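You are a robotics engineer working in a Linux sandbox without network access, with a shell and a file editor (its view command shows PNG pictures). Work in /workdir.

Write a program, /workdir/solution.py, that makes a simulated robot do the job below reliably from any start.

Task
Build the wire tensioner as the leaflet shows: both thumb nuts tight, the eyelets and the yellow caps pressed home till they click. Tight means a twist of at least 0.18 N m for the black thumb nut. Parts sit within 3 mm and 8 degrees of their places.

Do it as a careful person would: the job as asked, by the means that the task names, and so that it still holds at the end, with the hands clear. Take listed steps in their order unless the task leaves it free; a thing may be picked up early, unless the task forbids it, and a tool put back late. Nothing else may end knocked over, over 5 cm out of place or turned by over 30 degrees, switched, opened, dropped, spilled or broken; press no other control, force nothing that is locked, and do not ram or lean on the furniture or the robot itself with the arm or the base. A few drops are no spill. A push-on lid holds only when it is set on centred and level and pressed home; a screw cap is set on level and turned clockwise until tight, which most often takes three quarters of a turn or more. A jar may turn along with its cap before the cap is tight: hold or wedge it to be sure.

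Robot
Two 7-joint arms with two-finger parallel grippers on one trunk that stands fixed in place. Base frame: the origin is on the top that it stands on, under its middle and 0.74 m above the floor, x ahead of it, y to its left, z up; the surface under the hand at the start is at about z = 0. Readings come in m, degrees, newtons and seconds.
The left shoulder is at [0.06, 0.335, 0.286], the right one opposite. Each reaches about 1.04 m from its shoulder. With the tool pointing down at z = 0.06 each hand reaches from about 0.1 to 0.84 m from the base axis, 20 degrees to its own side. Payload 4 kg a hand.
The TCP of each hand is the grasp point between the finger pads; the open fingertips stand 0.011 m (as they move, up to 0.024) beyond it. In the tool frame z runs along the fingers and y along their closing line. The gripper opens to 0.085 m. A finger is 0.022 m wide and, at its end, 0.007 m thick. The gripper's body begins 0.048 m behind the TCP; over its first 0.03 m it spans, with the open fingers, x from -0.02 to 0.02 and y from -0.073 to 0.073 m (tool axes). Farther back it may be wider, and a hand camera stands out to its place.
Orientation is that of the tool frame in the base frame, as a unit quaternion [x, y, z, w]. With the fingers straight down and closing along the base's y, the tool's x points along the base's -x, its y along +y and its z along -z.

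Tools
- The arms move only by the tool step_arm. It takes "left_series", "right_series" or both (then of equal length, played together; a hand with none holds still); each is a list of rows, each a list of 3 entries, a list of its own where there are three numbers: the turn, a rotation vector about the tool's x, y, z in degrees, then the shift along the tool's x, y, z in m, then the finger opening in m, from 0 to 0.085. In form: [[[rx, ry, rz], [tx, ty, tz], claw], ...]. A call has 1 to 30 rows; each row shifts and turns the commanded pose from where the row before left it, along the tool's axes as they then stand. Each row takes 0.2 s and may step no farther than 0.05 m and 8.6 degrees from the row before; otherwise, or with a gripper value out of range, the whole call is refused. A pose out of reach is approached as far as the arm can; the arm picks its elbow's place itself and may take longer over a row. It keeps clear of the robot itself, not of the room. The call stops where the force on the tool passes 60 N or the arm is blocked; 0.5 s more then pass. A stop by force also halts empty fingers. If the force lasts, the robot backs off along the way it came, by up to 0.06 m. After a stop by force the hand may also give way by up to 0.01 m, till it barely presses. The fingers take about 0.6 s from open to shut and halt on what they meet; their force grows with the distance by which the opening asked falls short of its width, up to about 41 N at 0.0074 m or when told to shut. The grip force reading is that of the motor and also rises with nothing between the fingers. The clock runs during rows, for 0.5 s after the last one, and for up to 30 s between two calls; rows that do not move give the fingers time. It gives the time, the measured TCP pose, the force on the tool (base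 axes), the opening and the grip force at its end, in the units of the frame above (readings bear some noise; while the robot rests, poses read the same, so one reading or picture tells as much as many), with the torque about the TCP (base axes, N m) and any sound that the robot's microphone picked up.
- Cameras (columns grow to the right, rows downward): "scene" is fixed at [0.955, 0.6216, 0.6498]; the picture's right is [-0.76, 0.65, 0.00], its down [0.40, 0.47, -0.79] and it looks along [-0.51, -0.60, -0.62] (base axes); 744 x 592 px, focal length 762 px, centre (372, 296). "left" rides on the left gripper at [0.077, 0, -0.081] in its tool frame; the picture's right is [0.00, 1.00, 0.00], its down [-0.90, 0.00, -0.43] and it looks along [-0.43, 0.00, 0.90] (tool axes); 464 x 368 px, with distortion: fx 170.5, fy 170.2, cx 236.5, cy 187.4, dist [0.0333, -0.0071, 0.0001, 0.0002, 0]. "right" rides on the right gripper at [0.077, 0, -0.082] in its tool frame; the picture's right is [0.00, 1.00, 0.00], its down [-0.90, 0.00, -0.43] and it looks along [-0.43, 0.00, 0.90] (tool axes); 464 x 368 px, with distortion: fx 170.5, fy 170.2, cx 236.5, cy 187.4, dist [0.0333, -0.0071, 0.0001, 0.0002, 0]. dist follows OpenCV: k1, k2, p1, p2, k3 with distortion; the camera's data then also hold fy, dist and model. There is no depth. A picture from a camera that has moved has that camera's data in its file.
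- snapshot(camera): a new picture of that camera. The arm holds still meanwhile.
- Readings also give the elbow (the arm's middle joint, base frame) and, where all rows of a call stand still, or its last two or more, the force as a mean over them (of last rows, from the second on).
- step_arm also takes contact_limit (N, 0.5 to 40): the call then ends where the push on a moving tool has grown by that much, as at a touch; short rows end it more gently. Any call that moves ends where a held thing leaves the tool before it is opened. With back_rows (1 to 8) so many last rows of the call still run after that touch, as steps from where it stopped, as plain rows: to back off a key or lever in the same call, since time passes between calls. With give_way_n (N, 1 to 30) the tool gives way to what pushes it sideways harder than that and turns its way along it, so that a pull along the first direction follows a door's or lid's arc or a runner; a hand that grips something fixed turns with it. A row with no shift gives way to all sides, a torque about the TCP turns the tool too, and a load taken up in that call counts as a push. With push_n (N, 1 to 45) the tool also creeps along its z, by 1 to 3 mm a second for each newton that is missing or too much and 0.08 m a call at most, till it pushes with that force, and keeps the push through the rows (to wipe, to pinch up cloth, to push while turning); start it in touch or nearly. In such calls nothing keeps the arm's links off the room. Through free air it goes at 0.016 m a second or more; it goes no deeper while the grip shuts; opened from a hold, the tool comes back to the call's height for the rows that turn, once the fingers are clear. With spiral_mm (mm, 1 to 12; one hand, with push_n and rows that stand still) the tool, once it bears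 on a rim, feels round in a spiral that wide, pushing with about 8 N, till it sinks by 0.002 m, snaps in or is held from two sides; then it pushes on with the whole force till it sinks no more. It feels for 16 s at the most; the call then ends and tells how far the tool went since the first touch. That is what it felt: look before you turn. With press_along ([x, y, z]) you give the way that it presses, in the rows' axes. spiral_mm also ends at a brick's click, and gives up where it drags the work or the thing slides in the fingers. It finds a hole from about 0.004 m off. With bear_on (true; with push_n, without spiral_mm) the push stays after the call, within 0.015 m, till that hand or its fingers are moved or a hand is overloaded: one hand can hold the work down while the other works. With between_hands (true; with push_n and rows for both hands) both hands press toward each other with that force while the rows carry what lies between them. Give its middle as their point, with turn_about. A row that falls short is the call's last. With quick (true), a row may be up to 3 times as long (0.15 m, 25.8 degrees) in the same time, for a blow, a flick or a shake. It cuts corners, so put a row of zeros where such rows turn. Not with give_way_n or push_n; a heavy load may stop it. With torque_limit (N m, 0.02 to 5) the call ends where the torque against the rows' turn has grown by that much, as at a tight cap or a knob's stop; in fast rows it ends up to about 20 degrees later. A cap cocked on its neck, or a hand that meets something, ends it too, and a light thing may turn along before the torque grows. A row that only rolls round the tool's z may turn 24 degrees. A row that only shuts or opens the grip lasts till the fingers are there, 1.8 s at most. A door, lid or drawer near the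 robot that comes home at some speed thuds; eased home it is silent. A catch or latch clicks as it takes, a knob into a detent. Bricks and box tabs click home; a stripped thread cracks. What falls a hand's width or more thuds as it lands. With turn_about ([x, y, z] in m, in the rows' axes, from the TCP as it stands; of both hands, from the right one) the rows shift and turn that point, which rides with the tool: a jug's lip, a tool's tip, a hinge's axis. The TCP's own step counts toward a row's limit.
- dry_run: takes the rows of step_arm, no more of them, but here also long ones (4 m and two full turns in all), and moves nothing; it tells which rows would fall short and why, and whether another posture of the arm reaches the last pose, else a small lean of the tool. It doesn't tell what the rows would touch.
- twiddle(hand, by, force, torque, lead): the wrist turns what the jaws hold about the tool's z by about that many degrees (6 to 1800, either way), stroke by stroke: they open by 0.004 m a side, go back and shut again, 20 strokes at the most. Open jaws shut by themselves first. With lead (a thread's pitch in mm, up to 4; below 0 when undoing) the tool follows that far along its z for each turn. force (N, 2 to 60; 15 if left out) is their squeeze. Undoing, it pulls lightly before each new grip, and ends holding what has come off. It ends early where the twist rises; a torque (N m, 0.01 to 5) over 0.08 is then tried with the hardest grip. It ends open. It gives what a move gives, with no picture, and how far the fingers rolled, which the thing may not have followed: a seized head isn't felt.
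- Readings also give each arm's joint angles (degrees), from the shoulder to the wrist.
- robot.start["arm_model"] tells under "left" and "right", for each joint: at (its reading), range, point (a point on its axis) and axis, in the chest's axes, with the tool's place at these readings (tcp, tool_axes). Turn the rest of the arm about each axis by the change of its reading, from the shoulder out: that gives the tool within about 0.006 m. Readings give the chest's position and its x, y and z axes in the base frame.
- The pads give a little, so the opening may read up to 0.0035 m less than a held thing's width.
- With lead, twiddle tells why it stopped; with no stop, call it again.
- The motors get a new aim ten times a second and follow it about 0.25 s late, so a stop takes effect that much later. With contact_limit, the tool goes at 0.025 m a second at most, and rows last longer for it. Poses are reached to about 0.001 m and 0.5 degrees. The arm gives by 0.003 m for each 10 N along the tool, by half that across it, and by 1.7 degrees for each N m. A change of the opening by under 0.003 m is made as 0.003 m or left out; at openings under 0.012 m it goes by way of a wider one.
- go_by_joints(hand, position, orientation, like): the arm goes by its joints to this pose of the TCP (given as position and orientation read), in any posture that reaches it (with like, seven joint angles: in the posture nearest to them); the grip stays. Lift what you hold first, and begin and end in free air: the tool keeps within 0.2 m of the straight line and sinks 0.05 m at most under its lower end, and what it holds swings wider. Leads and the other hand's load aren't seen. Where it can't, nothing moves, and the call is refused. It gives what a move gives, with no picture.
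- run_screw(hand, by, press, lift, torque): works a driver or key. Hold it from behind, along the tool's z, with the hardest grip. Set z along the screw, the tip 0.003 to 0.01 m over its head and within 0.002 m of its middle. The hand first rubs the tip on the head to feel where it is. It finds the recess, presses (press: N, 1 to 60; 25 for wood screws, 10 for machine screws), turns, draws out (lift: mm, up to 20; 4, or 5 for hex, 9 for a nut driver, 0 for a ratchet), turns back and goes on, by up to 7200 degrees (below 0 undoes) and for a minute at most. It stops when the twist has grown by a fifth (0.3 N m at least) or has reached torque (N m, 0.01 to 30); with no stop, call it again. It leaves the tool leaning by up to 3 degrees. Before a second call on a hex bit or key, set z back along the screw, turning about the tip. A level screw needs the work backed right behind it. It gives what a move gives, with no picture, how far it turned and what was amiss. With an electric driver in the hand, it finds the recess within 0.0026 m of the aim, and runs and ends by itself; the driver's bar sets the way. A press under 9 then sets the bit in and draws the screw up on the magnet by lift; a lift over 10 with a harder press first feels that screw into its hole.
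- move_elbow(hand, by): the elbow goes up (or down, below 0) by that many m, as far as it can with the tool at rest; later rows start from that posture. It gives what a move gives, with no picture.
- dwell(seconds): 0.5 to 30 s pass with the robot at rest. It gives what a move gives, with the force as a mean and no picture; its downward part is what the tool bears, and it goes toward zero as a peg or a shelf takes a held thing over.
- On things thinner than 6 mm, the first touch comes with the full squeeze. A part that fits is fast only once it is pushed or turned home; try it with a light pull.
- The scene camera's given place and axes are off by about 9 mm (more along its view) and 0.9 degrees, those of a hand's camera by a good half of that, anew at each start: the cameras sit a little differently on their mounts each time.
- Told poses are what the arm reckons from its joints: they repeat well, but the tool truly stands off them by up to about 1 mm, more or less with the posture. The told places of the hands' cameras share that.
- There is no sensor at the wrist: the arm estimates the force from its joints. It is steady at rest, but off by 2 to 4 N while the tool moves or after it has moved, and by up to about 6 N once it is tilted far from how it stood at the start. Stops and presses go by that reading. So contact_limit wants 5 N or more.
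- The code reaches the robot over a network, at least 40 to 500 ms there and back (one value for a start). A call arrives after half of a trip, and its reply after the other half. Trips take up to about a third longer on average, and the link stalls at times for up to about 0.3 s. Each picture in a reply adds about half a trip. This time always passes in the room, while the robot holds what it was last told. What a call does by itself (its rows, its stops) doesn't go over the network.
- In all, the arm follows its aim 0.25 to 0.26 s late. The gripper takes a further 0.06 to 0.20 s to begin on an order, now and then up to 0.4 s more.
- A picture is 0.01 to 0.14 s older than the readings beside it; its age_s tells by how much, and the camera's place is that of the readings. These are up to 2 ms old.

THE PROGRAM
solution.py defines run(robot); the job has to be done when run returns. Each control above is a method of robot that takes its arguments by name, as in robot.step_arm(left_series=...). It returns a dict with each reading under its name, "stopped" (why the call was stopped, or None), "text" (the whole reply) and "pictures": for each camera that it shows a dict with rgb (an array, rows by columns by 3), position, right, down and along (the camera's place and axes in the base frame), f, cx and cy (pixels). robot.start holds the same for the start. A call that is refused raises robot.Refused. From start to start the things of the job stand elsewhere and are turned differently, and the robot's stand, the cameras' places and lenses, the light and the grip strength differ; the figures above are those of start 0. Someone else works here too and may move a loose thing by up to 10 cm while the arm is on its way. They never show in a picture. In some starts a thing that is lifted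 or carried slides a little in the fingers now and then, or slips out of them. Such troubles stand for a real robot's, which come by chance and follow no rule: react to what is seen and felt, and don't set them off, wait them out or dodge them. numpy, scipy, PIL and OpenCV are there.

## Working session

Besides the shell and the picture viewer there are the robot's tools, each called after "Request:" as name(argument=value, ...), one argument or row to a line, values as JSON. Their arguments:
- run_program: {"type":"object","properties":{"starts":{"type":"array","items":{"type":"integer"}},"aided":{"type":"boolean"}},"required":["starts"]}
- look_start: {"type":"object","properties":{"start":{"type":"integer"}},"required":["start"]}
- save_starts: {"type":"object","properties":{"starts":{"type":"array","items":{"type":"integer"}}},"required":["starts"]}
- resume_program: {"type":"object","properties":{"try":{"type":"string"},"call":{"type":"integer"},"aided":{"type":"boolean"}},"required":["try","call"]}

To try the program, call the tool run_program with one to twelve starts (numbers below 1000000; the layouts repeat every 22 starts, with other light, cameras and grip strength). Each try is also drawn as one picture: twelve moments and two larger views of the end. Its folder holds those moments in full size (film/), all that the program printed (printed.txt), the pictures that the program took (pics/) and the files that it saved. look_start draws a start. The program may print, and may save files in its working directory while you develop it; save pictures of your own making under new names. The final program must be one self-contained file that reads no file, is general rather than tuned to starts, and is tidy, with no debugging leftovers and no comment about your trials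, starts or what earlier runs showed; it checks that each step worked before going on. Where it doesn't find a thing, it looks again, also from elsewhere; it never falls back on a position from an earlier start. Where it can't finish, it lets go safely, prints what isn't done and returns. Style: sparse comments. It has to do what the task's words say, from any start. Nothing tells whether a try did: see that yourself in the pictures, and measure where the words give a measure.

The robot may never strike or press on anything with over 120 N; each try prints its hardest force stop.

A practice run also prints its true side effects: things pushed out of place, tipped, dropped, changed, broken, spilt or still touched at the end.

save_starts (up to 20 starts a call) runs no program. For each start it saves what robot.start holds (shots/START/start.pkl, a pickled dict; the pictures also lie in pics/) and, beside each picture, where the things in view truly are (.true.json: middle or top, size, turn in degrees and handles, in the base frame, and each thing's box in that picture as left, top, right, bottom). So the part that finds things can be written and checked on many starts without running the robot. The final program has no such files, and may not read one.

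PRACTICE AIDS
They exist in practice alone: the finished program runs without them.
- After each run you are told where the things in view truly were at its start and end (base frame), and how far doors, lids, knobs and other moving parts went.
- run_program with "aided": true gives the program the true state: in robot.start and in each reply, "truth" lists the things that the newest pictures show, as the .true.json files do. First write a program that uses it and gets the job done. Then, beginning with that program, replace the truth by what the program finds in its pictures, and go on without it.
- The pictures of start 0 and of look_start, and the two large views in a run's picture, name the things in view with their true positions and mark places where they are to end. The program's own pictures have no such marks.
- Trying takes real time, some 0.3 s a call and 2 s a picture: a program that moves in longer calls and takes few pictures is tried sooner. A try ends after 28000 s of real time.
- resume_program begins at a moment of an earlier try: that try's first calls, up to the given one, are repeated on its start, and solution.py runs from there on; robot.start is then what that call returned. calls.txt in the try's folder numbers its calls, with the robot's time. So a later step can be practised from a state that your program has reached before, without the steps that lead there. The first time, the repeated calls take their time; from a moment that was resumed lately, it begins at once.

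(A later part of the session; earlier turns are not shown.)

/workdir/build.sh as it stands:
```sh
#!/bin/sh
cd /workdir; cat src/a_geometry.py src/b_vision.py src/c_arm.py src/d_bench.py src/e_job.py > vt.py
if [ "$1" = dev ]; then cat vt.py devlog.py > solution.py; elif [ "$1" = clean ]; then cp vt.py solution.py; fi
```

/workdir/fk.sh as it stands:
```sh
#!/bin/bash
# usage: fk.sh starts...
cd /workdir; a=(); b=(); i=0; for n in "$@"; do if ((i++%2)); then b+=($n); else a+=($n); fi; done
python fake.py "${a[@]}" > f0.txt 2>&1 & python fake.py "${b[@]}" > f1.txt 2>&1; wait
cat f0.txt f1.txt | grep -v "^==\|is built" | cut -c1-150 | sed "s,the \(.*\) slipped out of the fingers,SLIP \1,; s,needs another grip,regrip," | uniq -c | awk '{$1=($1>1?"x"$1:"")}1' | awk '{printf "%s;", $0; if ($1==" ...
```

```bash
cd /workdir && cat src/d_bench.py && sed -n 1,330p src/e_job.py
```

```text
# ---------------------------------------------------------------- what is known of the table

ARM_BASES = np.array([(.06, .335), (.06, -.335)])
ROBOT = [(frame(), [cylinder(0, 0, 48, 0, 110), block(-22, 0, 176, 60, 82, 108)], 6 * MM),
         (frame(-.015, 0, .1, pitch=-15.7), [cylinder(0, 0, 26, 0, 650)], 15 * MM),
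         (frame(), [cylinder(*base / MM, 47, 0, 300) for base in ARM_BASES], 12 * MM)]


class Bench:
    def __init__(self):
        self.plate = self.leaflet = self.sought = None
        self.lever = LEVER_SEAT
        self.things, self.fitted = [], []
        self.slack = 0.
        x, y = grid(np.arange(-.2, 1.08, .025), np.arange(-.7, .71, .025))
        self.cells = np.c_[x, y, 0 * x]
        self.unseen = np.ones(len(x))
        self.bare = np.zeros(len(x), bool)
        self.footholds = list(ARM_BASES)

    def seat(self, step):
        base = self.plate @ self.lever if step.on_lever else self.plate
        return base @ (self.lever if step.kind == 'lever' else step.seat)

    def fixtures(self):
        """The robot's own body, the leaflet and the wall behind it."""
        if self.leaflet is None:
            return ROBOT
        face = self.leaflet @ frame(pitch=-LEAFLET_SLOPE)
        wall = frame(yaw=90 * round(yaw_of(self.leaflet) / 90))
        wall = wall @ frame(max(self.leaflet[:2, 3] @ wall[:2, 0] + LEAFLET_DEPTH * MM, (ARM_BASES @ wall[:2, 0]).max() + .11))
        return ROBOT + [(face, [block(LEAFLET_FACE / 2, 0, LEAFLET_FACE, LEAFLET_WIDTH, -5, 0)], 12 * MM - self.slack),
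                        (self.leaflet, [block(LEAFLET_DEPTH / 2, 0, LEAFLET_DEPTH, LEAFLET_WIDTH, 0, 4)], 8 * MM - self.slack),
                        (wall, [block(1000, 0, 2000, 6000, -100, 3000)], 10 * MM)]

    def solids(self, without=None):
        """Everything to keep clear of; `slack` comes off the margins where a part is hemmed in."""
        solids = [(thing.pose, thing.prisms, MM + .008 * thing.seen_from - self.slack * (1 if thing.kind else 2))
                  for thing in self.things if thing is not without]
        if self.plate is not None:
            solids += [(self.plate, PLATE, .5 * MM)] + self.built()
        return solids + self.fixtures()

    def built(self):
        return [(self.seat(step), KINDS[step.kind].prisms, 0) for step in self.fitted]

    def above_ground(self, points):
        return np.minimum(points[..., 2], distance_to([(self.plate, [block(0, 0, 300, 150, -50, 12)], 0)], points))

    def ground_at(self, point):
        on_plate = self.plate is not None and distance_to([(self.plate, PLATE[:1], 0)], point * (1, 1, 0)) < 3 * MM
        return PLATE_TOP if on_plate else 0.

    def is_loose(self, thing, view, held):
        """Whether a sighting is neither of the plate's own, nor of the robot's, nor of a held or fitted part."""
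        expected = (self.sought and thing.colour == KINDS[self.sought].colour
                    or thing.kind and any(old.kind and old.covers(thing) for old in self.things))
        if distance_to(self.fixtures(), thing.pose[:3, 3]) < 0 or thing.is_raised and not expected:
            return False
        ray = np.linspace(raised(thing.pose, thing.prisms[0][6] / 2)[:3, 3], view.eye, 120)
        parts = ([(KINDS[name], pose, .2 * KINDS[name].length * MM) for name, pose in held]
                 + [(KINDS[step.kind], self.seat(step), 0) for step in self.fitted])
        alike = [(pose, kind.prisms, margin) for kind, pose, margin in parts if kind.colour == thing.colour or not thing.kind]
        return distance_to(alike, ray).min() > (6 if thing.is_raised else 2) * MM

    def sightings(self, view, held):
        """The loose things in a picture; a part that has gone missing is also sought where it touches others."""
        known = [thing for thing in self.things if thing.askew or self.sought and thing.kind and thing.checked]
        cut = [thing.solid for thing in known] + ([(self.plate, PLATE[1:] + LABELS, 0)] + self.built() if self.sought else [])
        things = sight(view, self.ground_at, cut)
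        if self.sought:
            touching = [new for new in seek(view, self.sought, self.ground_at)
                        if not any(thing.kind and thing.covers(new) for thing in things + known)]
            things = sight(view, self.ground_at, cut + [thing.solid for thing in touching]) + touching
        things = [thing for thing in things if thing.kind or not any(part.kind and part.covers(thing) for part in things)]
        return [thing for thing in things if self.is_loose(thing, view, held)]

    def note(self, view, held):
        """Brings the list of things up to date; returns those that the picture shows."""
        shown = []
        for new in self.sightings(view, held):
            same = [old for old in self.things if old not in shown and old.covers(new)]
            if same:
                new = min(same, key=lambda old: gap(old.pose, new.pose)).merge(new)
            else:
                self.things.append(new)
            shown.append(new)

        def bare(points, size):
            values, seen = view.read(shrunk(view.ground, size), points)
            seen &= norm(points - view.eye, axis=-1) < min(.55, 1.9 * view.eye[2])
            return values & seen, seen

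        def is_stale(old):
            return (bare(old.middle[None], 7)[0][0]
                    or not old.askew and any(new.kind and new.seen_from < .3 and old.covers(new) for new in shown))

        empty, seen = bare(self.cells, 11)
        self.unseen *= np.where(empty, 0, np.where(seen, .6, 1))
        self.bare |= empty
        self.things = [thing for thing in self.things if thing in shown or not is_stale(thing)]
        self.sort_lookalikes()
        return shown

    def wanted(self, kind):
        return sum(step.kind == kind and step not in self.fitted for step in STEPS)

    def of_kind(self, kind):
        return [thing for thing in self.things if thing.kind == kind]

    def sort_lookalikes(self):
        """Steel looks darker than a pad from some side or other; the grip tells for sure."""
        unsure = sorted((thing for thing in self.things if thing.kind in LOOKALIKE and not thing.felt),
                        key=lambda thing: thing.whiteness)
        discs = self.wanted('disc') - sum(thing.felt for thing in self.of_kind('disc'))
        pads = self.wanted('pad') - sum(thing.felt for thing in self.of_kind('pad'))
        for i, thing in enumerate(unsure):
            whole = len(unsure) >= discs + pads or min(discs, pads) <= 0
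            thing.kind = 'disc' if (i < discs if whole else thing.whiteness < .9) else 'pad'
            thing.prisms = KINDS[thing.kind].prisms

    def lies_free(self, thing):
        feet = carry(thing.pose, KINDS[thing.kind].outline[:, :3] * (1, 1, 0))
        return thing.support > .55 and not thing.askew and distance_to(self.solids(thing)[:-len(self.fixtures())], feet).min() > 0

    def free_spots(self, radius):
        """Places seen bare, with that much room, between things that are known to stand on the table."""
        cells = self.cells[self.bare]
        cells = cells[Delaunay(self.footholds).find_simplex(cells[:, :2]) >= 0]
        room = distance_to(self.solids(), cells + (0, 0, 5 * MM))
        return cells[room > min(radius, room.max() - 10 * MM)]


# ---------------------------------------------------------------- getting about

NO_HAND = np.empty((0, 4))


def approach(poses, step=None):
    """Where the hand starts straight down and where it works; on the table, first where it stops to look."""
    if step:
        return np.stack([raised(poses, max(step.entry + 10 * MM, 25 * MM)), poses])
    near = poses @ frame(25 * MM * poses[..., 2, 0], 0, 25 * MM * poses[..., 2, 2])
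    return np.stack([raised(poses @ frame(z=-40 * MM), 40 * MM), near, poses])


class Pilot:
    """Moves one arm at a time clear of everything known, the other one parked."""

    def __init__(self, robot, bench):
        self.bench = bench
        self.arms = [Arm(robot, side) for side in ('left', 'right')]
        self.shunned = []
        self.choose_parking()

    def other(self, arm):
        return self.arms[arm is self.arms[0]]

    def is_parked(self, arm):
        return arm.is_at(arm.parking)

    def around(self, arm, radii, swings, heights, tilts=(0,)):
        """Tool poses round the arm's shoulder, the camera outward; swings count toward the arm's own side."""
        radius, swing, z, tilt = grid(radii, swings, heights, tilts)
        x, y, _ = arm.chain.shoulder
        swing = swing * np.sign(y)
        return tool_frame(x + radius * np.cos(np.radians(swing)), y + radius * np.sin(np.radians(swing)), z, swing, tilt)

    def choose_parking(self):
        for arm in self.arms:
            poses = self.around(arm, [.33], [50, 35, 20, 10, 0, -10], [.25, .33, .41])
            centres, radii = arm.chain.spheres(arm.chain.posture(poses), hand_spheres(.085))
            room = (distance_to(self.bench.fixtures(), centres) - radii).min(1)
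            liking = poses[:, 1, 3] * np.sign(arm.chain.shoulder[1]) - .3 * poses[:, 2, 3] + 50 * np.minimum(room, .02)
            arm.parking = poses[np.argmax(liking - self.wariness(arm, poses[None]))]

    def wariness(self, arm, stages):
        """Grows with each mishap that the arm has had near a column of poses."""
        return sum(3 * ((gap(pose, stages) < .03) & (abs(stages - pose).max((2, 3)) < .3)).any(0)
                   for side, pose in self.shunned if side == arm.side)

    def room(self, arm, postures, hand, others, without=None):
        """Each posture's distance from the nearest obstacle, and from the table."""
        centres, radii = arm.chain.spheres(postures, hand)
        solids = self.bench.solids(without) + self.other(arm).chain.solids(others)
        if without:
            solids.append(without.solid)
        return (distance_to(solids, centres) - radii).min(1), (centres[..., 2] - radii).min(1)

    def effort(self, arm, stages, opening, target=None):
        """How awkward it is to go through each column of poses; infinite where it can't be done."""
        other = self.other(arm)
        postures = arm.chain.posture(stages.reshape(-1, 4, 4)).reshape(len(stages), -1, 7)
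        effort = np.max([arm.chain.strain(q) for q in postures], axis=0)
        able = np.isfinite(effort)
        if able.any():
            room, height = np.reshape(self.room(arm, postures[:, able].reshape(-1, 7), hand_spheres(opening),
                                                other.chain.posture(other.parking[None])[0], target), (2, len(stages), -1))
            tight = (1 - np.minimum(room / (15 * MM), 1)).sum(0)
            effort[able] += np.where(np.minimum(room, height).min(0) > 0, .7 * tight, np.inf)
        return effort + self.wariness(arm, stages)

    def grip_efforts(self, arm, poses, choices, step=None, target=None):
        """The effort of each grip (rows) on a part at each pose (columns)."""
        efforts = np.empty((len(choices), len(poses)))
        for opening in {grip.opening for grip in choices}:
            alike = [i for i, grip in enumerate(choices) if grip.opening == opening]
            tools = np.concatenate([poses @ choices[i].pose for i in alike])
            efforts[alike] = self.effort(arm, approach(tools, step), opening, target).reshape(len(alike), -1)
        return efforts

    def look_down(self, arm, pose):
        """Goes above the pose, turned as little as lets the camera see the plate steeply."""
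        heading, tilt, rise = grid(yaw_of(pose) + np.arange(-180, 180, 30), [-30, -15, 0, 15, 30, 40], [.055, .11])
        poses = tool_frame(*pose[:2, 3], pose[2, 3] + rise, heading, tilt)
        dislike = norm(turn(pose, poses), axis=1) / 20 + 20 * rise + np.maximum(-tilt, 0) / 2
        self.travel(arm, poses[np.argmin(self.effort(arm, poses[None], arm.opening) + dislike)])

    def clearance(self, arm, sweeps):
        """The least room along each run of postures."""
        room = np.min(self.room(arm, sweeps.reshape(-1, 7), arm.hand(), self.other(arm).joints), axis=0)
        return room.reshape(sweeps.shape[:-1]).min(-1)

    def detours(self, arm, start, end, need):
        """Grows a tree of clear steps from either end; gives the ways on which the two meet."""
        def nearest(postures, branches):
            tips = np.array([branch[-1] for branch in branches])
            index = norm(postures[:, None] - tips, axis=2).argmin(1)
            clear = self.clearance(arm, np.linspace(postures, tips[index], 16, axis=1)) > need
            return [branches[i] + [posture] for i, posture in zip(index[clear], postures[clear])], np.flatnonzero(clear)

        chain, random = arm.chain, np.random.default_rng(len(self.shunned))
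        open_air = chain.posture(self.around(arm, [.32, .45], np.arange(-75, 46, 15), [.2, .34]))
        lowest = chain.forward(np.array([start, end]))[0][:, 2, 3].min()
        trees = [[start]], [[end]]
        for growing, other in [trees, trees[::-1]] * 10:
            open_air[:, 6] = random.uniform(*sorted([start[6], end[6]]), len(open_air))
            nearby = [growing[i][-1] for i in random.integers(len(growing), size=70)]
            aims = np.vstack([open_air[::2], nearby + random.normal(0, (.07, .1, 0, .14, .1, .14, .2), (70, 7))])
            aims = aims[np.isfinite(chain.strain(aims)) & (chain.forward(aims)[0][:, 2, 3] > lowest)]
            grown = nearest(aims, growing)[0]
            if grown:
                growing += grown
                ways = [grown[i] + rest[-2::-1] for rest, i in zip(*nearest(np.array([way[-1] for way in grown]), other))]
                for way in sorted(ways, key=lambda way: norm(np.diff(way, axis=0), axis=1).sum())[:6]:
                    yield way if growing is trees[0] else way[::-1]

    def clear_route(self, arm, goal, onward):
        """Tries ways through the joints' space: straight, over the top, then round about."""
        chain, others, refusals = arm.chain, self.other(arm).joints, 0
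        start, end = chain.settle(arm.joints[None], arm.pose)[0], chain.posture(goal[None])[0]
        if not np.isfinite([start, end]).all():
            return None
        need = min(self.clearance(arm, start[None]), np.clip(self.clearance(arm, end[None]), 0, 15 * MM)) - 3 * MM
        plain = [[start, end]] + [[start, chain.settle(start[None], raised(arm.pose, height), 8)[0],
                                   chain.posture(raised(goal, height)[None])[0], end] for height in (.05, .12, .2)]
        for route in concatenated(plain, self.detours(arm, start, end, need)):
            poses = arm.path(route) if np.isfinite(route).all() else None
            trail = chain.follow(arm.joints, poses + onward) if poses else None
            if trail is None or onward and self.room(arm, trail[len(poses):], NO_HAND, others)[0].min() < -10 * MM:
                continue
            trail = np.vstack([arm.joints, trail[:len(poses)]])
            if self.clearance(arm, np.linspace(trail[:-1], trail[1:], 5).reshape(-1, 7)) > min(need, max(need - 5 * MM, 0)):
                if arm.allows(poses + onward):
                    return arm.paced(poses, trail)
                refusals += 1
                if refusals == 4:
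                    break
        return None

    def travel(self, arm, goal, then=None):
        """Takes the hand through free air to the goal, such that it can `then` go straight on."""
        if not self.is_parked(self.other(arm)):
            self.park(self.other(arm))
        self.fly(arm, goal, [] if then is None else line(goal, then))

    def swing_over(self, arm, goal):
        posture = arm.chain.posture(aloft(goal)[None])[0]
        sweep = np.linspace(arm.chain.settle(arm.joints[None], aloft(arm.pose), 8)[0], posture, 60)
        if np.isfinite(sweep).all() and self.clearance(arm, sweep) > 10 * MM:
            arm.swing(posture)

    def fly(self, arm, goal, onward):
        try:
            poses = self.clear_route(arm, goal, onward)
            for remedy in (arm.lift_elbow, lambda: self.swing_over(arm, goal), arm.unwind):
                if poses is None:
                    remedy()
                    poses = self.clear_route(arm, goal, onward)
            if poses is None:
                raise Retry(f'no clear way for the {arm.side} arm')
            arm.play(poses)
            arm.aim = arm.pose
            if arm.stopped or gap(arm.pose, goal) > .02:
                raise Retry(f'the {arm.side} arm was held up: {arm.stopped}')
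            if not arm.is_at(goal):
                arm.move(goal)
            arm.lift_elbow()
        except Retry:
            self.shunned.append((arm.side, goal))
            raise

    def park(self, arm):
        self.rise(arm)
        try:
            self.fly(arm, arm.parking, [])
        except Retry:
            self.choose_parking()
            raise

    def rise(self, arm):
        """Straight up, till the hand is above everything on the table."""
        hand = arm.hand()
        short = .07 - (carry(arm.pose, hand[:, :3])[:, 2] - hand[:, 3]).min()
        if short > 5 * MM:
            arm.move(raised(arm.pose, short))


# ---------------------------------------------------------------- the job

# At first these parts only settle a little into their place: by at least this much more than beside it.
SHALLOW = {'pad': .7 * MM, 'nut': 1.3 * MM, 'eyelet': MM}
SLACKS = (0., 2 * MM, 4 * MM, 6 * MM)


@dataclass
class Pick:
    arm: Arm
    thing: Thing
    grip: Grip
    turn: np.ndarray
    direct: bool
    effort: float

    @property
    def pose(self):
        return self.thing.pose @ self.turn @ self.grip.pose


class Builder:
    def __init__(self, robot):
        self.robot, self.bench = robot, Bench()
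        self.pilot = Pilot(robot, self.bench)
        self.arms = self.pilot.arms
        self.plate_moved = False
        self.lost_at = self.searched = None
        self.balks = 0
        self.shown, self.clicked = [], []
        self.tries, self.slides, self.turned = Counter(), Counter(), Counter()

    # ---- looking

    def look(self, arm):
        view = arm.view()
        self.plate_moved |= self.bench.plate is not None and plate_has_left(view, self.bench.plate)
        self.shown = self.bench.note(view, arm.held_in(view))
        return view

    def scene(self):
        return View(self.robot.snapshot(camera='scene')['pictures']['scene'])

    def survey(self, found, focus, spread=.45):
        """Looks from place after place, each showing the most of what is unseen near the focus."""
        bench, views, options = self.bench, [], []
        for arm in self.arms:
            poses = self.pilot.around(arm, [.3, .42, .54, .66], np.arange(-100, 61, 20), [.16, .26], [-15, 0, 25])
            for pose in poses[self.pilot.effort(arm, poses[None], .085) < 2.5]:
                eye = pose @ arm.camera
                pixels = arm.first_view.project(bench.cells, eye)
                near = norm(bench.cells - eye[:3, 3], axis=1) < min(.5, 1.7 * eye[2, 3])
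                options.append((arm, pose, near & arm.first_view.shows(pixels, 15) & (pixels[:, 1] < 210)))
        away = np.where(distance_to(bench.fixtures(), bench.cells) > 0, norm(bench.cells - focus, axis=1), np.inf)
        for k in range(16):
            if found(views) or not options:
                break
            likely = np.exp(-(away / min(spread + .04 * k, .45)) ** 2)
            gains = [(bench.unseen * likely)[cells].sum() / (1 + gap(arm.pose, pose) + self.pilot.is_parked(arm))
                     for arm, pose, cells in options]
            arm, pose, _ = options.pop(int(np.argmax(gains)))
            with suppress(Retry):
                self.pilot.travel(arm, pose)
                views.append(self.look(arm))
        return views

    def views_of_plate(self, arm, place):
        """Pictures from all round the wrist's range."""
        heading, tilt, away = grid(np.arange(0, 360, 15), [0, 20], [.25, .32])
        poses = tool_frame(*place[:3, 3], heading, tilt) @ frame(.18 * away - .077, 0, .081 - away)
        effort = self.pilot.effort(arm, poses[None], .085) + 5 * away
        rolls = np.degrees(arm.chain.posture(poses)[:, 6])
        views = []
        for i, roll in enumerate(np.array([115, 40, -40, -115]) * (1 if arm.joints[6] > 0 else -1)):
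            choice = np.where(np.isfinite(effort), effort + abs(rolls - roll) / 15 + abs(tilt - 20 * (i % 2)) / 20, np.inf)
            if np.isfinite(choice.min()):
                effort[choice.argmin()] = np.inf
                with suppress(Retry):
                    self.pilot.travel(arm, poses[choice.argmin()])
                    views.append(arm.view())
        return views

    def views_round(self, thing, size):
        """Close, slanting pictures of a thing from three sides."""
        middle, options, views = thing.middle, [], []
        bearing, heading, tilt, away = grid(np.arange(0, 360, 30), np.arange(0, 360, 30), [0, 20], np.add([.16, .21], .6 * size))
        sides = frame(yaw=bearing, pitch=38)[:, :3, 2]
        hidden = distance_to(self.bench.solids(thing), middle + sides * np.linspace(.03, .15, 13)[:, None, None]).min(0) < 12 * MM
        for arm in self.arms:
            poses = frame(*(middle + away[:, None] * sides).T) @ tool_frame(0, 0, 0, heading, tilt) @ frame(*-arm.camera[:3, 3])
            pixels = arm.first_view.project(middle[None], poses @ arm.camera)[:, 0]
            effort = self.pilot.effort(arm, poses[None], arm.claw) + 20 * away + 3 * hidden + self.pilot.is_parked(arm)
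            effort[~arm.first_view.shows(pixels, 70) | (pixels[:, 1] > 180)] = np.inf
            options.append((np.sort(effort)[:60].clip(0, 20).sum(), arm, poses, effort))
        _, arm, poses, effort = min(options, key=lambda option: option[0])
        for _ in range(5):
            best = np.argmin(effort + norm(turn(arm.pose, poses), axis=1) / 90)
            if len(views) == 3 or np.isinf(effort[best]):
                break
            effort += 8 * np.maximum(np.cos(np.radians(bearing - bearing[best])) + .2, 0)
            with suppress(Retry):
                self.pilot.travel(arm, poses[best])
                views.append(self.look(arm))
        return views

    def locate_plate(self, arm, play):
        """Finds the plate exactly, and on it how the hand's camera sits."""
        views = self.views_of_plate(arm, self.bench.plate)
        rough = find_plate(views) if views else None
        if rough is None:
            raise Retry('the plate is not to be seen')
        tries = [fit(views, PLATE_OUTLINE, rough @ frame(yaw=yaw), (12, 8, 5, 3, 2, 1.5, 1.5), play=play) for yaw in (0, 180)]
        plate, support, mount = max(tries, key=lambda result: result[1])
        if support < .4:
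            raise Retry('the plate is not to be made out')
        self.bench.plate, self.plate_moved, arm.mount = plate, False, mount
        for view in views:
            view.remount(mount)
            self.bench.note(view, arm.held_in(view))
        return views

    def follow_plate(self, arm):
        """A picture for work on the plate, which is measured anew in it."""
        view, bench = self.look(arm), self.bench
        beside_hand = shrunk(view.image.max(2) > 70, 5) | shrunk(view.ground, 3)
        outline = PLATE_OUTLINE[view.read(beside_hand, carry(bench.plate, PLATE_OUTLINE[:, :3]))[0]]
        rough = fit([view], outline, bench.plate, (12, 6, 3))[0]
        plate, support, mount = fit([view], outline, rough, (2, 1.5), play=.25)
        if self.plate_moved or support < .35:
            self.plate_moved = True
            raise Retry('the plate is not where it was')
        bench.plate = plate
        view.remount(mount)
        if any(step.kind == 'lever' for step in bench.fitted):
            lever, support = fit([view], KINDS['lever'].outline, plate @ LEVER_SEAT, (3, 2, 1.5))
            bench.lever = inv(plate) @ lever if support > .3 else bench.lever
        return view

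    def find_plate_again(self, arm):
        try:
            self.locate_plate(arm, play=.25)
        except Retry:
            rough = find_plate([self.scene()])
            self.bench.plate = self.bench.plate if rough is None else rough
```

```bash
cd /workdir && sed -n 331,780p src/e_job.py
```

```text
            raise

    def miss(self, place):
        """Notes where a part was last, so that a fresh search begins there."""
        self.lost_at, self.searched = place, None

    def examine(self, thing, name):
        """Finds out from close by whether a thing is a part of this kind, and how it lies."""
        bench, kind = self.bench, KINDS[name]
        views = self.views_round(thing, kind.length * MM) if thing.doubt < 4 else []
        pose, support = lie_of(views, name, thing.middle, bench.above_ground) if views else (None, 0)
        thing.askew = False
        if support > (.42 if kind.colour == 'plain' else .2):
            ground = bench.ground_at(pose[:3, 3])
            thing.askew = bool(thing.doubt or pose[2, 2] < .98 or abs(pose[2, 3] - ground) > 3.5 * MM)
            thing.pose = pose if thing.askew else frame(*pose[:2, 3], ground, 0 if kind.is_round else yaw_of(pose))
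            thing.kind, thing.colour, thing.prisms, thing.seen_from, thing.support = name, kind.colour, kind.prisms, .1, 1.
            bench.things = [other for other in bench.things if other is not thing and (
                other.checked or distance_to([thing.solid], other.middle) > 12 * MM)] + [thing]
        elif views or thing.doubt:
            thing.kind = None
        thing.checked = True

    def take_stock(self, name, enough):
        """Examines what may be parts of this kind till there are enough; returns how many there are."""
        def count():
            return sum(thing.checked for thing in self.bench.of_kind(name))

        kind, origin = KINDS[name], self.bench.plate if self.lost_at is None else self.lost_at
        for _ in range(4):
            suspects = [thing for thing in self.bench.things if not thing.checked and thing.kind in (None, name)
                        and thing.colour == kind.colour and thing.prisms[0][2:4].max() < (.7 * kind.length + 12) * MM]
            if suspects and count() < enough:
                self.examine(min(suspects, key=lambda thing: gap(thing.pose, origin) + (not thing.kind)), name)
        return count()

    def search(self, name, known):
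        bench = self.bench
        self.searched = bench.sought = name
        bench.unseen[:] = 1
        focus, spread = (bench.plate, .45) if self.lost_at is None else (self.lost_at, .1)
        self.survey(lambda _: self.take_stock(name, known + 1) > known, focus[:3, 3] * (1, 1, 0), spread)
        bench.sought = None
        bench.things = [thing for thing in bench.things if thing.kind and thing.checked or not thing.is_raised]

    def get_bearings(self):
        bench = self.bench
        views = [self.scene()] + [arm.first_view for arm in self.arms]
        bench.leaflet = find_leaflet(views)
        self.pilot.choose_parking()
        for arm in self.arms:
            arm.unwind()
            arm.lift_elbow()
        views += self.survey(lambda more: find_plate(views + more) is not None, (.4, 0, 0))
        bench.plate = find_plate(views)
        if bench.plate is None:
            raise Retry('the plate is not to be seen')
        for arm in self.arms:
            views += self.locate_plate(arm, play=1.)
            arm.first_view.remount(arm.mount)
        leaflet = find_leaflet(views)
        bench.leaflet = bench.leaflet if leaflet is None else leaflet
        self.pilot.choose_parking()
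        self.survey(lambda _: all(len(bench.of_kind(kind)) >= bench.wanted(kind) for kind in KINDS), bench.plate[:3, 3])
        bench.footholds += [thing.pose[:2, 3] for thing in bench.things if thing.kind] + [bench.plate[:2, 3]]
        for thing in bench.things:
            thing.checked = bool(thing.kind)

    # ---- taking and putting down

    def seat_efforts(self, arm, step, choices):
        seats = self.bench.seat(step) @ KINDS[step.kind].turns
        return self.pilot.grip_efforts(arm, seats, choices, step) + max(self.tries[arm, step] - 1, 0)

    def picks(self, step):
        """The easiest ways to take each part to the seat, or else to a place from which that is easy."""
        bench, kind = self.bench, KINDS[step.kind]
        onward = {arm: self.seat_efforts(arm, step, kind.fitting).min(1) + [grip.penalty for grip in kind.fitting]
                  for arm in self.arms}
        detour = 2.5 + min(efforts.min() for efforts in onward.values())
        for thing in bench.of_kind(step.kind):
            ways = [(False, kind.moving, kind.turns)] + [(True, kind.fitting, kind.turns)] * int(bench.lies_free(thing))
            if thing.askew:
                flips = frame(z=np.array([0, kind.prisms[0][5:].sum()]), roll=[0, 180])[:1 + kind.reversible]
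                ways = [(False, righting_grips(kind, thing.pose @ flip), flip[None]) for flip in flips]
            for (direct, choices, turns), arm in product(ways, self.arms):
                if not choices or not thing.checked:
                    continue
                efforts = self.pilot.grip_efforts(arm, thing.pose @ turns, choices, target=thing)
                efforts += (onward[arm] if direct else np.array([detour + grip.penalty for grip in choices]))[:, None]
                i, j = np.unravel_index(efforts.argmin(), efforts.shape)
                effort = efforts[i, j] + .4 * self.pilot.is_parked(arm) + thing.doubt - 6 * (thing.is_raised or thing.askew)
                if np.isfinite(effort):
                    yield Pick(arm, thing, choices[i], turns[j], direct, effort)

    def choose_pick(self, step):
        bench = self.bench
        known = self.take_stock(step.kind, bench.wanted(step.kind))
        if known < (1 if self.searched == step.kind else bench.wanted(step.kind)):
            self.search(step.kind, known)
        must_drag = self.balks % 3 == 2
        for bench.slack in SLACKS[:1] if must_drag else SLACKS:
            picks = list(self.picks(step))
            if picks:
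                return min(picks, key=lambda pick: pick.effort)
        parts = bench.of_kind(step.kind)
        self.balks += 1
        if parts and must_drag:
            self.drag(parts[0])
        else:
            bench.things = [thing for thing in bench.things if thing not in parts and (
                thing.kind and bench.wanted(thing.kind) or parts and min(gap(thing.pose, part.pose) for part in parts) > .12)]
            self.plate_moved = True
        raise Retry(f'found no {step.kind} that can be taken and fitted')

    def drag(self, thing):
        """Slides a part that is hemmed in toward the open, under the shut fingertips."""
        bench, pilot = self.bench, self.pilot
        bench.things.remove(thing)
        self.miss(thing.pose)
        top = np.r_[thing.middle[:2], carry(thing.pose, corners(KINDS[thing.kind].body))[:, 2].max()]
        ways = 25 * MM * frame(yaw=np.arange(0, 360, 15))[:, :3, 0]
        lanes = top - (0, 0, 3 * MM) + np.linspace(.4, 1.6, 4)[:, None, None] * ways
        way = ways[distance_to(bench.solids(), lanes).sum(0).argmax()]
        heading, share = grid(np.arange(0, 360, 15), [0, .1, .2])
        touch = np.concatenate([frame(*(top + share[:, None] * way).T, heading) @ push.pose for push in pushes(0)])
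        stages = np.stack([raised(touch, 25 * MM), touch, frame(*way) @ touch])
        dislike = np.concatenate([push.penalty + 3 * share for push in pushes(0)])
        efforts = np.array([pilot.effort(arm, stages, 0.) + dislike for arm in self.arms])
        if np.isinf(efforts.min()):
            raise Retry(f'the {thing.kind} is out of reach')
        i, j = np.unravel_index(efforts.argmin(), efforts.shape)
        arm = self.arms[i]
        arm.claw = 0
        pilot.travel(arm, *stages[:2, j])
        for _ in range(2):
            arm.feel(raised(touch[j], -8 * MM))
        pressing = raised(arm.aim, -2 * MM)
        arm.play([pressing] + line(pressing, frame(*way) @ pressing, 4 * MM))
        arm.move(raised(arm.pose, .06))
        bench.things.append(replace(thing, pose=frame(*way) @ thing.pose, checked=False, askew=False, doubt=0))

    def balk(self, arm, pose, reason):
        self.pilot.shunned.append((arm.side, pose))
        self.balks += 1
        raise Retry(reason)

    def aim_at(self, pick):
        """Goes near the part and sees exactly where it is; returns the stops on the way down to it."""
        arm, thing, bench = pick.arm, pick.thing, self.bench
        name, kind, planned = thing.kind, KINDS[thing.kind], pick.pose
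        arm.claw = pick.grip.opening
        self.pilot.travel(arm, approach(planned)[0])
        view = self.look(arm)
        if thing not in bench.things or thing.kind != name:
            self.miss(thing.pose)
            raise Retry(f'the {name} is not where it was')
        if not thing.askew:
            pose, support = fit([view], kind.outline, thing.pose, (1.5, 1.5) if thing in self.shown else (6, 3, 1.5),
                                (0, 1) if kind.is_round else (0, 1, 5))
            if thing not in self.shown and support < .55:
                thing.distrust()
                raise Retry(f'the {name} does not look as it should')
            thing.pose = pose
        stops = approach(pick.pose)
        if (norm(turn(planned, pick.pose)) > 15 or pick.direct and not bench.lies_free(thing)
                or np.isinf(self.pilot.effort(arm, stops[:, None], pick.grip.opening, thing)[0])):
            self.balk(arm, planned, f'the {name} needs another grip')
        return stops

    def take(self, pick):
        arm, thing, grip, bench = pick.arm, pick.thing, pick.grip, self.bench
        name, kind, stops = thing.kind, KINDS[thing.kind], self.aim_at(pick)
        self.pilot.travel(arm, *stops[1:])
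        for _ in range(2):
            if not arm.is_at(stops[2]):
                arm.feel(stops[2])
        if not arm.is_at(stops[2]):
            thing.checked = not thing.askew
            self.balk(arm, stops[2], f'something is in the way of the fingers at the {name}')
        arm.set_claw(0)
        soft = name in LOOKALIKE and grip.width / 3 < arm.opening < grip.width - 3.5 * MM
        if not (soft or -3.5 * MM < arm.opening - grip.width < 2 * MM):
            thing.distrust()
            arm.set_claw(grip.opening)
            self.balk(arm, stops[2], f'the fingers missed the {name}')
        if name in LOOKALIKE and grip.width > 2 * kind.height:
            thing.kind, thing.felt = 'pad' if soft else 'disc', True
        if thing.kind != name:
            arm.set_claw(grip.opening)
            bench.sort_lookalikes()
            raise Retry(f'that is a {thing.kind}')
        in_hand = inv(grip.pose)
        in_hand[[0, 2], 3] = (inv(arm.pose) @ thing.pose @ pick.turn)[[0, 2], 3]
        bench.things.remove(thing)
        arm.load = Load(name, grip, in_hand, arm.opening, sure=not thing.askew or (thing.pose @ pick.turn)[2, 2] > .95)
        if pick.direct:
            arm.load.pixels = arm.view().margin(kind, arm.pose @ in_hand)
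        self.pilot.rise(arm)
        bench.slack = self.balks = 0

    def set_aside(self, arm, step):
        """Puts the held part on a free place from which it is easy to fit."""
        bench, pilot, load, kind = self.bench, self.pilot, arm.load, KINDS[arm.load.kind]
        onward = {hand: self.seat_efforts(hand, step, kind.fitting).min(1) for hand in self.arms}
        spots = bench.free_spots((kind.length / 2 + 25) * MM)
        reach = np.array([norm(spots - hand.chain.shoulder * (1, 1, 0), axis=1) for hand in self.arms])
        spots = spots[np.argsort((abs(reach - .5) ** 2).sum(0) * 10 + .3 * norm(spots - arm.pose[:3, 3], axis=1))]
        best_effort, best = np.inf, None
        for i, spot in enumerate(spots[::len(spots) // 40 + 1]):
            poses = frame(*spot, np.arange(0, 360, 15))
            down = pilot.grip_efforts(arm, poses @ load.grip.rest, [load.grip])[0]
            again = np.min([(pilot.grip_efforts(hand, poses, kind.fitting) + onward[hand][:, None]).min(0)
                            + .4 * (hand is not arm) for hand in self.arms], axis=0)
            efforts = down + np.minimum(again.min() if kind.is_round else again, 12 + i)
            if efforts.min() < best_effort:
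                best_effort, best = efforts.min(), poses[efforts.argmin()]
            if best_effort < min(effort.min() for effort in onward.values()) + 2 + .15 * i:
                break
        if best is None:
            raise Retry(f'no free place for the {load.kind}')
        stops = approach(best @ load.grip.rest @ inv(load.pose))
        pilot.travel(arm, stops[0])
        self.look(arm)
        if distance_to(bench.solids(), carry(best, kind.outline[:, :3])).min() < 10 * MM:
            self.balk(arm, stops[2], 'the free place is taken')
        pilot.travel(arm, *stops[1:])
        for _ in range(2):
            if arm.pose[2, 3] > stops[2, 2, 3] + 3 * MM:
                arm.feel(raised(stops[2], -MM))
        arm.let_go()
        bench.things.append(Thing(load.kind, kind.colour, best, kind.prisms, .3, 1., 1., felt=True, checked=load.sure))
        arm.move(stops[1])
        pilot.travel(arm, stops[0])
        self.look(arm)

    # ---- fitting

    def thread_on(self, arm, step, seated):
        """Lowers the held part onto its post or into its slot, dabbing round for the hole where it stands on top."""
        entry, rest = raised(seated, step.entry), raised(seated, step.rest)
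        arm.move(raised(entry, 4 * MM), within=.4 * MM)
        if step.kind in SHALLOW:
            beside = arm.dab(entry @ frame(y=5 * MM))
            return arm.search(raised(entry, -beside), SHALLOW[step.kind], 30)
        for _ in range(6):
            arm.feel(raised(arm.aim, rest[2, 3] - arm.aim[2, 3] - 2 * MM))
            if arm.pose[2, 3] - rest[2, 3] < min(5 * MM, (step.entry - step.rest) / 2):
                return True
            level = raised(arm.aim, arm.pose[2, 3] - arm.aim[2, 3])
            if not arm.search(level, 1.3 * MM, 30 if level[2, 3] > entry[2, 3] - 4 * MM else 8):
                break
        return False

    def insert(self, arm, step):
        """Sets the held part in its place, and presses it home if it is one that clicks."""
        bench, kind = self.bench, KINDS[step.kind]
        for bench.slack in SLACKS:
            efforts = self.seat_efforts(arm, step, [arm.load.grip])[0]
            if np.isfinite(efforts.min()):
                break
        else:
            raise Retry('the seat is out of reach with this grip')
        hold = kind.turns[efforts.argmin()] @ inv(arm.load.pose)
        self.pilot.look_down(arm, approach(bench.seat(step) @ hold, step)[0])
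        uncovered = self.follow_plate(arm).ground & arm.load.pixels
        if uncovered.sum() > 25 and self.slides[step] < 3:
            self.slides[step] += 1
            raise Retry(f'the {step.kind} has slid in the fingers')
        above, seated = approach(bench.seat(step) @ hold, step)
        self.pilot.travel(arm, above, seated)
        arm.clicked = False
        is_on = self.thread_on(arm, step, seated)
        if is_on and step.kind in CLICKING:
            arm.press(26, seated[2, 3] - 2 * MM)
            is_on = arm.clicked or arm.pose[2, 3] - seated[2, 3] < step.rest + 1.5 * MM
        if not is_on:
            raise Retry(f'the {step.name} does not go on')
        arm.let_go()
        bench.fitted.append(step)
        arm.move(above)
        self.clicked += [step] * arm.clicked

    def write_off(self, step):
        self.bench.fitted.remove(step)
        self.miss(self.bench.seat(step))
        raise Retry(f'the {step.name} has not stayed on')

    def shows_on_seat(self, step, view):
        seat = self.bench.seat(step)
        pose, support = fit([view], KINDS[step.kind].outline, seat, (2, 1.5), (2,), any_tone=True)
        return support > .4 and gap(pose, seat) < 4 * MM

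    def confirm(self, step):
        """Looks whether the part sits on its seat, in doubt also from elsewhere."""
        seat = self.bench.seat(step)
        arm = min(self.arms, key=lambda arm: gap(arm.pose, seat))
        self.pilot.look_down(arm, tool_frame(*raised(seat, max(step.entry, .015) + .034)[:3, 3], yaw_of(arm.pose), 0))
        if not (self.shows_on_seat(step, self.follow_plate(arm))
                or any(self.shows_on_seat(step, view) for view in self.views_of_plate(arm, seat))):
            self.write_off(step)

    def go_over(self, step, choices, whole_turn=False):
        """Brings an empty hand over a fitted part; returns it and its pose for work there."""
        upright = frame(yaw=np.arange(0, 360, 15))
        if step.kind == 'eyelet':
            upright = frame(pitch=-90) @ frame(6.5 * MM) @ upright
        options = []
        for arm, grip in product(self.arms, choices):
            efforts = self.pilot.grip_efforts(arm, self.bench.seat(step) @ upright, [grip], step)[0]
            efforts += grip.penalty + .4 * self.pilot.is_parked(arm) + 4 * whole_turn * np.isinf(efforts).mean()
            options.append((efforts.min(), arm, upright[efforts.argmin()] @ grip.pose))
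        effort, arm, hold = min(options, key=lambda option: option[0])
        if np.isinf(effort):
            raise Retry(f'the {step.name} is out of reach')
        arm.claw = choices[0].opening
        self.pilot.look_down(arm, approach(self.bench.seat(step) @ hold, step)[0])
        self.follow_plate(arm)
        above, seated = approach(self.bench.seat(step) @ hold, step)
        self.pilot.travel(arm, above, seated)
        return arm, seated

    def tighten(self, step):
        grip = KINDS['nut'].fitting[0]
        arm, seated = self.go_over(step, [grip], whole_turn=True)

        def level_with_nut():
            left_to_go = np.clip(step.rest - self.turned[step] / 360 * THREAD_PITCH * MM, 0, step.rest)
            arm.move(frame(*(raised(seated, left_to_go + MM) - arm.pose)[:3, 3]) @ arm.pose)

        def twiddle(by, **options):
            level_with_nut()
            reply = arm.call('twiddle', hand=arm.side, by=by, lead=np.sign(by) * THREAD_PITCH, **options)
            self.turned[step] += reply['fingers rolled']
            return 'torque' in (arm.stopped or '')

        level_with_nut()
        arm.set_claw(0)
        width = arm.opening
        arm.set_claw(grip.opening)
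        if abs(width - grip.width) > 4 * MM:
            self.turned[step] = 0
            self.write_off(step)
        tight = 0
        for call in range(8):
            tight = tight + 1 if twiddle(90 if tight else 800, torque=.3) else 0
            if tight == 2:
                break
            if tight and self.turned[step] < 360 and call < 2:
                # It binds at the top of the thread: back off and start anew.
                twiddle(-180)
                tight = 0
        arm.set_claw(grip.opening)
        arm.move(raised(arm.pose, .07))
        if tight < 2:
            raise Retry(f'the {step.name} is not tight')

    def push_home(self, step):
        """Presses a part that has not clicked with the shut fingertips."""
        top = 20 if step.kind == 'eyelet' else 14
        arm, seated = self.go_over(step, pushes(top))
        arm.set_claw(0)
        arm.clicked = False
        arm.feel(raised(seated, -MM))
        arm.press(52, seated[2, 3] - 5 * MM)
        depth = seated[2, 3] - arm.pose[2, 3]
        arm.move(raised(arm.pose, .06))
        if arm.clicked:
            self.clicked.append(step)
        elif depth > 3.5 * MM:
            self.write_off(step)

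    def tidy_hands(self, step):
        """After a mishap: up, and rid of whatever is held."""
        for arm in self.arms:
            if arm.has_lost_load():
                if norm((arm.pose @ arm.load.pose - self.bench.seat(step))[:2, 3]) < 5 * MM:
                    self.bench.fitted.append(step)
                self.miss(arm.pose)
                arm.let_go()
            self.pilot.rise(arm)
            if self.plate_moved and not self.pilot.is_parked(arm):
                self.find_plate_again(arm)
            if arm.load:
                arm.load.sure = False
                self.set_aside(arm, step)

    def put_on(self, step):
        for _ in range(5):
            pick = self.choose_pick(step)
            self.take(pick)
            if pick.direct:
                self.tries[pick.arm, step] += 1
                return self.insert(pick.arm, step)
            self.set_aside(pick.arm, step)
        raise Retry(f'found no grip with which to fit the {step.name}')

    def attempt(self, step):
        self.bench.slack = 0.
        self.tidy_hands(step)
        if step not in self.bench.fitted:
            self.put_on(step)
        if step.kind == 'nut':
            self.tighten(step)
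        elif step.kind in CLICKING:
            for _ in range(3):
                if step not in self.clicked:
                    self.push_home(step)
        else:
            self.confirm(step)

    def finish(self):
        for arm in self.arms:
            if arm.load:
                with suppress(Retry):
                    self.tidy_hands(STEPS[len(self.bench.fitted)])
            if arm.load:
                with suppress(Retry):
                    arm.feel(raised(arm.pose, -arm.pose[2, 3]))
                arm.let_go()
        for arm in self.arms:
            with suppress(Retry):
                if not self.pilot.is_parked(arm):
                    self.pilot.park(arm)


def persist(action, tries):
    for _ in range(tries):
        try:
            action()
            return True
        except (Retry, ValueError, cv2.error) as trouble:
            print(trouble)
    return False


def run(robot):
    builder = Builder(robot)
    left = list(STEPS)
    if persist(builder.get_bearings, 3):
        while left and persist(lambda: builder.attempt(left[0]), 24):
            left.pop(0)
    builder.finish()
    left = [step for step in STEPS if step in left or step.kind in CLICKING and step not in builder.clicked]
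    print('not done: ' + ', '.join(step.name for step in left) if left else 'the tensioner is built')
```

```bash
cd /workdir && rm -f cal_sets.pkl && cat devlog.py && cat x3.py && ./build.sh dev && time ./fk.sh 0 1 2 3 4 5 6 7 8 9 10 11
```

```text
# ---- development log
import sys, time, functools, os, pickle, traceback
_log = open('log.txt','w',buffering=1)
_state = {'t': 0, 'n': 0, 't0': time.time(), 'views': [], 'truth': None}
_print = print
def L(*a): _print(f"[{_state['n']} {_state['t']:.0f}s]", *a, file=_log)
def print(*a): L('!!', *a); _log is sys.stdout or _print(f"[{_state['t']:.0f}]", *a)
def P(T): return f"({T[0,3]*1e3:.1f},{T[1,3]*1e3:.1f},{T[2,3]*1e3:.1f} y{yaw_of(T):.1f})"
def TP(T): return f"({T[0,3]*1e3:.0f},{T[1,3]*1e3:.0f},{T[2,3]*1e3:.0f} h{yaw_of(T):.0f} t{np.degrees(np.arcsin(T[2,0])):.0f})"
def wrap(cls, name, before=None, after=None):
    f = getattr(cls, name)
    @functools.wraps(f)
    def g(*a, **k):
        if before: before(*a, **k)
        r = f(*a, **k)
        if after: after(r, *a, **k)
        return r
    setattr(cls, name, g)
def _call(r, arm, control, **k):
    _state['t'] = r['time']; _state['n'] += 1
    if r.get('truth'): _state['truth'] = r['truth']
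    extra = [x[:150] for x in r['text'].split('\n') if x and not (control == 'move_elbow' and 'reach' in x) and not x.startswith(('left_', 'right_', 'time', 'chest', 'left joints', 'right joints'))]
    _press.append((arm.pose[2, 3], arm.force[2]))
    extra = [x for x in extra if 'changed by as much' not in x and 'so far' not in x]
    if extra or control != 'step_arm' or abs(arm.force[2]) > 40:
        L('   ', control, {a: b for a, b in k.items() if a in ('contact_limit', 'push_n', 'by')}, P(arm.pose), 'F', r[arm.side + '_ft_force'], 'op', arm.opening, 'q', np.degrees(arm.joints).round().astype(int).tolist() if control != 'step_arm' or any('reach' in e for e in extra) else '', [e.replace('the force on the tool changed by as much as was asked', 'TOUCH').split('; the comm')[0] for e in extra])
wrap(Arm, 'call', after=_call)
wrap(Arm, 'allows', after=lambda r, arm, poses: r or L('    dry run refused', TP(poses[-1]), arm.robot.dry_run(**{arm.side + '_series': arm.rows(poses[::-(len(poses) // 31 + 1)][::-1])})['text'][:260]))
wrap(Pilot, 'fly', after=lambda r, s, arm, *a: L('  flew', arm.side, TP(arm.pose), np.degrees(arm.joints).round().astype(int).tolist()))
wrap(Builder, 'attempt', before=lambda s, step: L('STEP', step.name, 'real', round(time.time() - _state['t0'])))
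wrap(Builder, 'choose_pick', after=lambda p, s, step: L('  pick', p.arm.side, p.thing.kind, P(p.thing.pose), TP(p.pose), 'direct' if p.direct else 'aside', f'e{p.effort:.1f} s{p.thing.support:.2f} w{p.thing.whiteness:.2f}'))
wrap(Builder, 'take', after=lambda r, s, p: L('  took', P(p.thing.pose), f's{p.thing.support:.2f} op {p.arm.opening*1e3:.1f}', 'in hand', ((p.arm.load.pose - inv(p.grip.pose))[:3, 3] * 1e3).round(1)))
_dabs = []
wrap(Arm, 'dab', after=lambda r, arm, place: _dabs.append(f"{(arm.pose - _state['seated'])[0,3]*1e3:.1f},{(arm.pose - _state['seated'])[1,3]*1e3:.1f}:{r*1e3:.1f}/{arm.force[2]:.0f}"))
wrap(Arm, 'search', after=lambda r, arm, *a: (L('    search', r, ' '.join(_dabs)), _dabs.clear()))
wrap(Builder, 'thread_on', before=lambda s, arm, step, seated: _state.update(seated=seated), after=lambda r, s, arm, step, seated: L('    threaded', r, ((arm.pose - seated)[:3, 3] * 1e3).round(1), 'rest', step.rest * 1e3, 'entry', round(step.entry * 1e3, 1)))
wrap(Arm, 'feel', after=lambda r, arm, goal: L('    feel', 'touch' if arm.stopped else 'free', ((arm.pose - goal)[:3, 3] * 1e3).round(1), 'F', arm.force[2]))
_press = []
wrap(Arm, 'press', before=lambda arm, *a: _press.clear(), after=lambda r, arm, force, floor: L('    press', force, arm.clicked, ' '.join(f'{(z - floor) * 1e3:.1f}/{f:.0f}' for z, f in _press)))
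def _height(s, step, view):
    seat = s.bench.seat(step); pose, support = fit([view], KINDS[step.kind].outline, seat, (2, 1.5), (2,), any_tone=True)
    return f'{(pose - seat)[2, 3] * 1e3:.1f}({support:.2f})'
wrap(Builder, 'shows_on_seat', after=lambda r, s, step, v: L('    height', _height(s, step, v) + ('' if r else '!')))
wrap(Builder, 'follow_plate', after=lambda r, s, arm: L('    plate', P(s.bench.plate), _true_plate(), 'uncovered', (r.ground & arm.load.pixels).sum() if arm.load else '', 'lever', P(inv(LEVER_SEAT) @ s.bench.lever) if s.bench.lever is not LEVER_SEAT else ''))
wrap(Builder, 'locate_plate', after=lambda r, s, arm, *a, **k: L('  located', len(r), P(s.bench.plate), (arm.mount[:3] * 1e3).round(1), np.degrees(arm.mount[3:]).round(2)))
wrap(Builder, 'get_bearings', after=lambda r, s: L('BEARINGS', s.bench.leaflet is not None and P(s.bench.leaflet), '; '.join(f'{t.kind or t.colour} {t.pose[0,3]*1e3:.0f},{t.pose[1,3]*1e3:.0f}' for t in s.bench.things)))
wrap(Builder, 'set_aside', after=lambda r, s, arm, step: L('  aside', TP(arm.pose)))
wrap(Arm, 'let_go', before=lambda arm: L('    let go, part at', P(arm.pose @ arm.load.pose)))

wrap(Builder, 'examine', after=lambda r, s, t, name: L('  examined', name, '->', t.kind, P(t.pose), 'askew' if t.askew else '', f'tilt {np.degrees(np.arccos(t.pose[2, 2].clip(-1, 1))):.0f} doubt {t.doubt}', [(x['name'][-8:], x['centre'], x['tilt']) for x in _state['truth'] or () if norm(t.middle - x['centre']) < .03]))
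wrap(Builder, 'search', before=lambda s, name, known: L('  search for', name, known))
def _true_plate(): return [(t['centre'][:2], t['yaw']) for t in _state['truth'] or () if 'plate' in t['name']]
def _view(arm):
    r = arm.robot.snapshot(camera=arm.side); _state['n'] += 1; _state['truth'] = r.get('truth')
    if _log is not sys.stdout:
        p = dict(r['pictures'][arm.side]); p['rgb'] = cv2.imencode('.png', p['rgb'])[1]
        with open('views.pkl', 'ab') as f: pickle.dump(dict(n=_state['n'], side=arm.side, picture=p, mount=arm.mount, pose=arm.pose, load=arm.load and (arm.load.kind, arm.load.pose), truth=r.get('truth'), where=[s.name for s in traceback.extract_stack()[-12:] if s.name != 'g']), f)
    return View(r['pictures'][arm.side], arm.mount)
Arm.view = _view
wrap(Builder, 'scene', after=lambda r, s: _state.update(n=_state['n'] + 1))

# ---- experiment: let parts fall on the way
_rng = None; _drops = Counter()
_play = Arm.play
def _dropping(arm, poses, **options):
    global _rng
    _rng = _rng or np.random.default_rng(int(abs(arm.chain.zero).sum() * 1e4))
    where = [s.name for s in traceback.extract_stack()[-12:]]
    if arm.load and 'fly' in where and 'look_down' in where and len(poses) > 3:
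        kind = arm.load.kind
        if _drops[kind] < (2 if kind == 'cap' else 1) and _rng.random() < {'cap': .5, 'lever': .6, 'wheel': .6, 'disc': .2, 'pad': .3}.get(kind, .4):
            _drops[kind] += 1
            k = int(_rng.integers(2, min(len(poses), 29)))
            rows = arm.rows(poses[:k + 1])
            for row in rows[max(k - 2, 0):]: row[2] = min(arm.load.opening + .02, .085)
            arm.call('step_arm', **{arm.side + '_series': rows})
            print('* dropped the', kind, TP(arm.pose))
            return _play(arm, [arm.pose] * 3)
    return _play(arm, poses, **options)
Arm.play = _dropping
 RESULT 0 ok t 954 calls 410 pics 79 cpu 31 [];
 * go_by_joints; RESULT 2 ok t 885 calls 385 pics 70 cpu 39 [];
 RESULT 4 ok t 952 calls 421 pics 79 cpu 29 [];
 * go_by_joints; RESULT 6 ok t 970 calls 416 pics 78 cpu 29 [];
 * go_by_joints; RESULT 8 ok t 1091 calls 493 pics 91 cpu 37 [];
x2 * go_by_joints; RESULT 10 ok t 917 calls 388 pics 73 cpu 51 [];
 the eyelet regrip; RESULT 1 ok t 975 calls 418 pics 79 cpu 31 [(148, 'dropped', 'eyelet', 5)];
 * go_by_joints; RESULT 3 ok t 950 calls 415 pics 76 cpu 31 [];
 * go_by_joints; RESULT 5 ok t 949 calls 413 pics 79 cpu 28 [];
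 * go_by_joints; the lever regrip; RESULT 7 ok t 987 calls 436 pics 84 cpu 30 [];
 * go_by_joints; RESULT 9 ok t 1005 calls 447 pics 84 cpu 33 [];
 * go_by_joints; RESULT 11 ok t 914 calls 397 pics 75 cpu 30 [];
real	3m35.607s
user	6m26.550s
sys	0m16.022s
```

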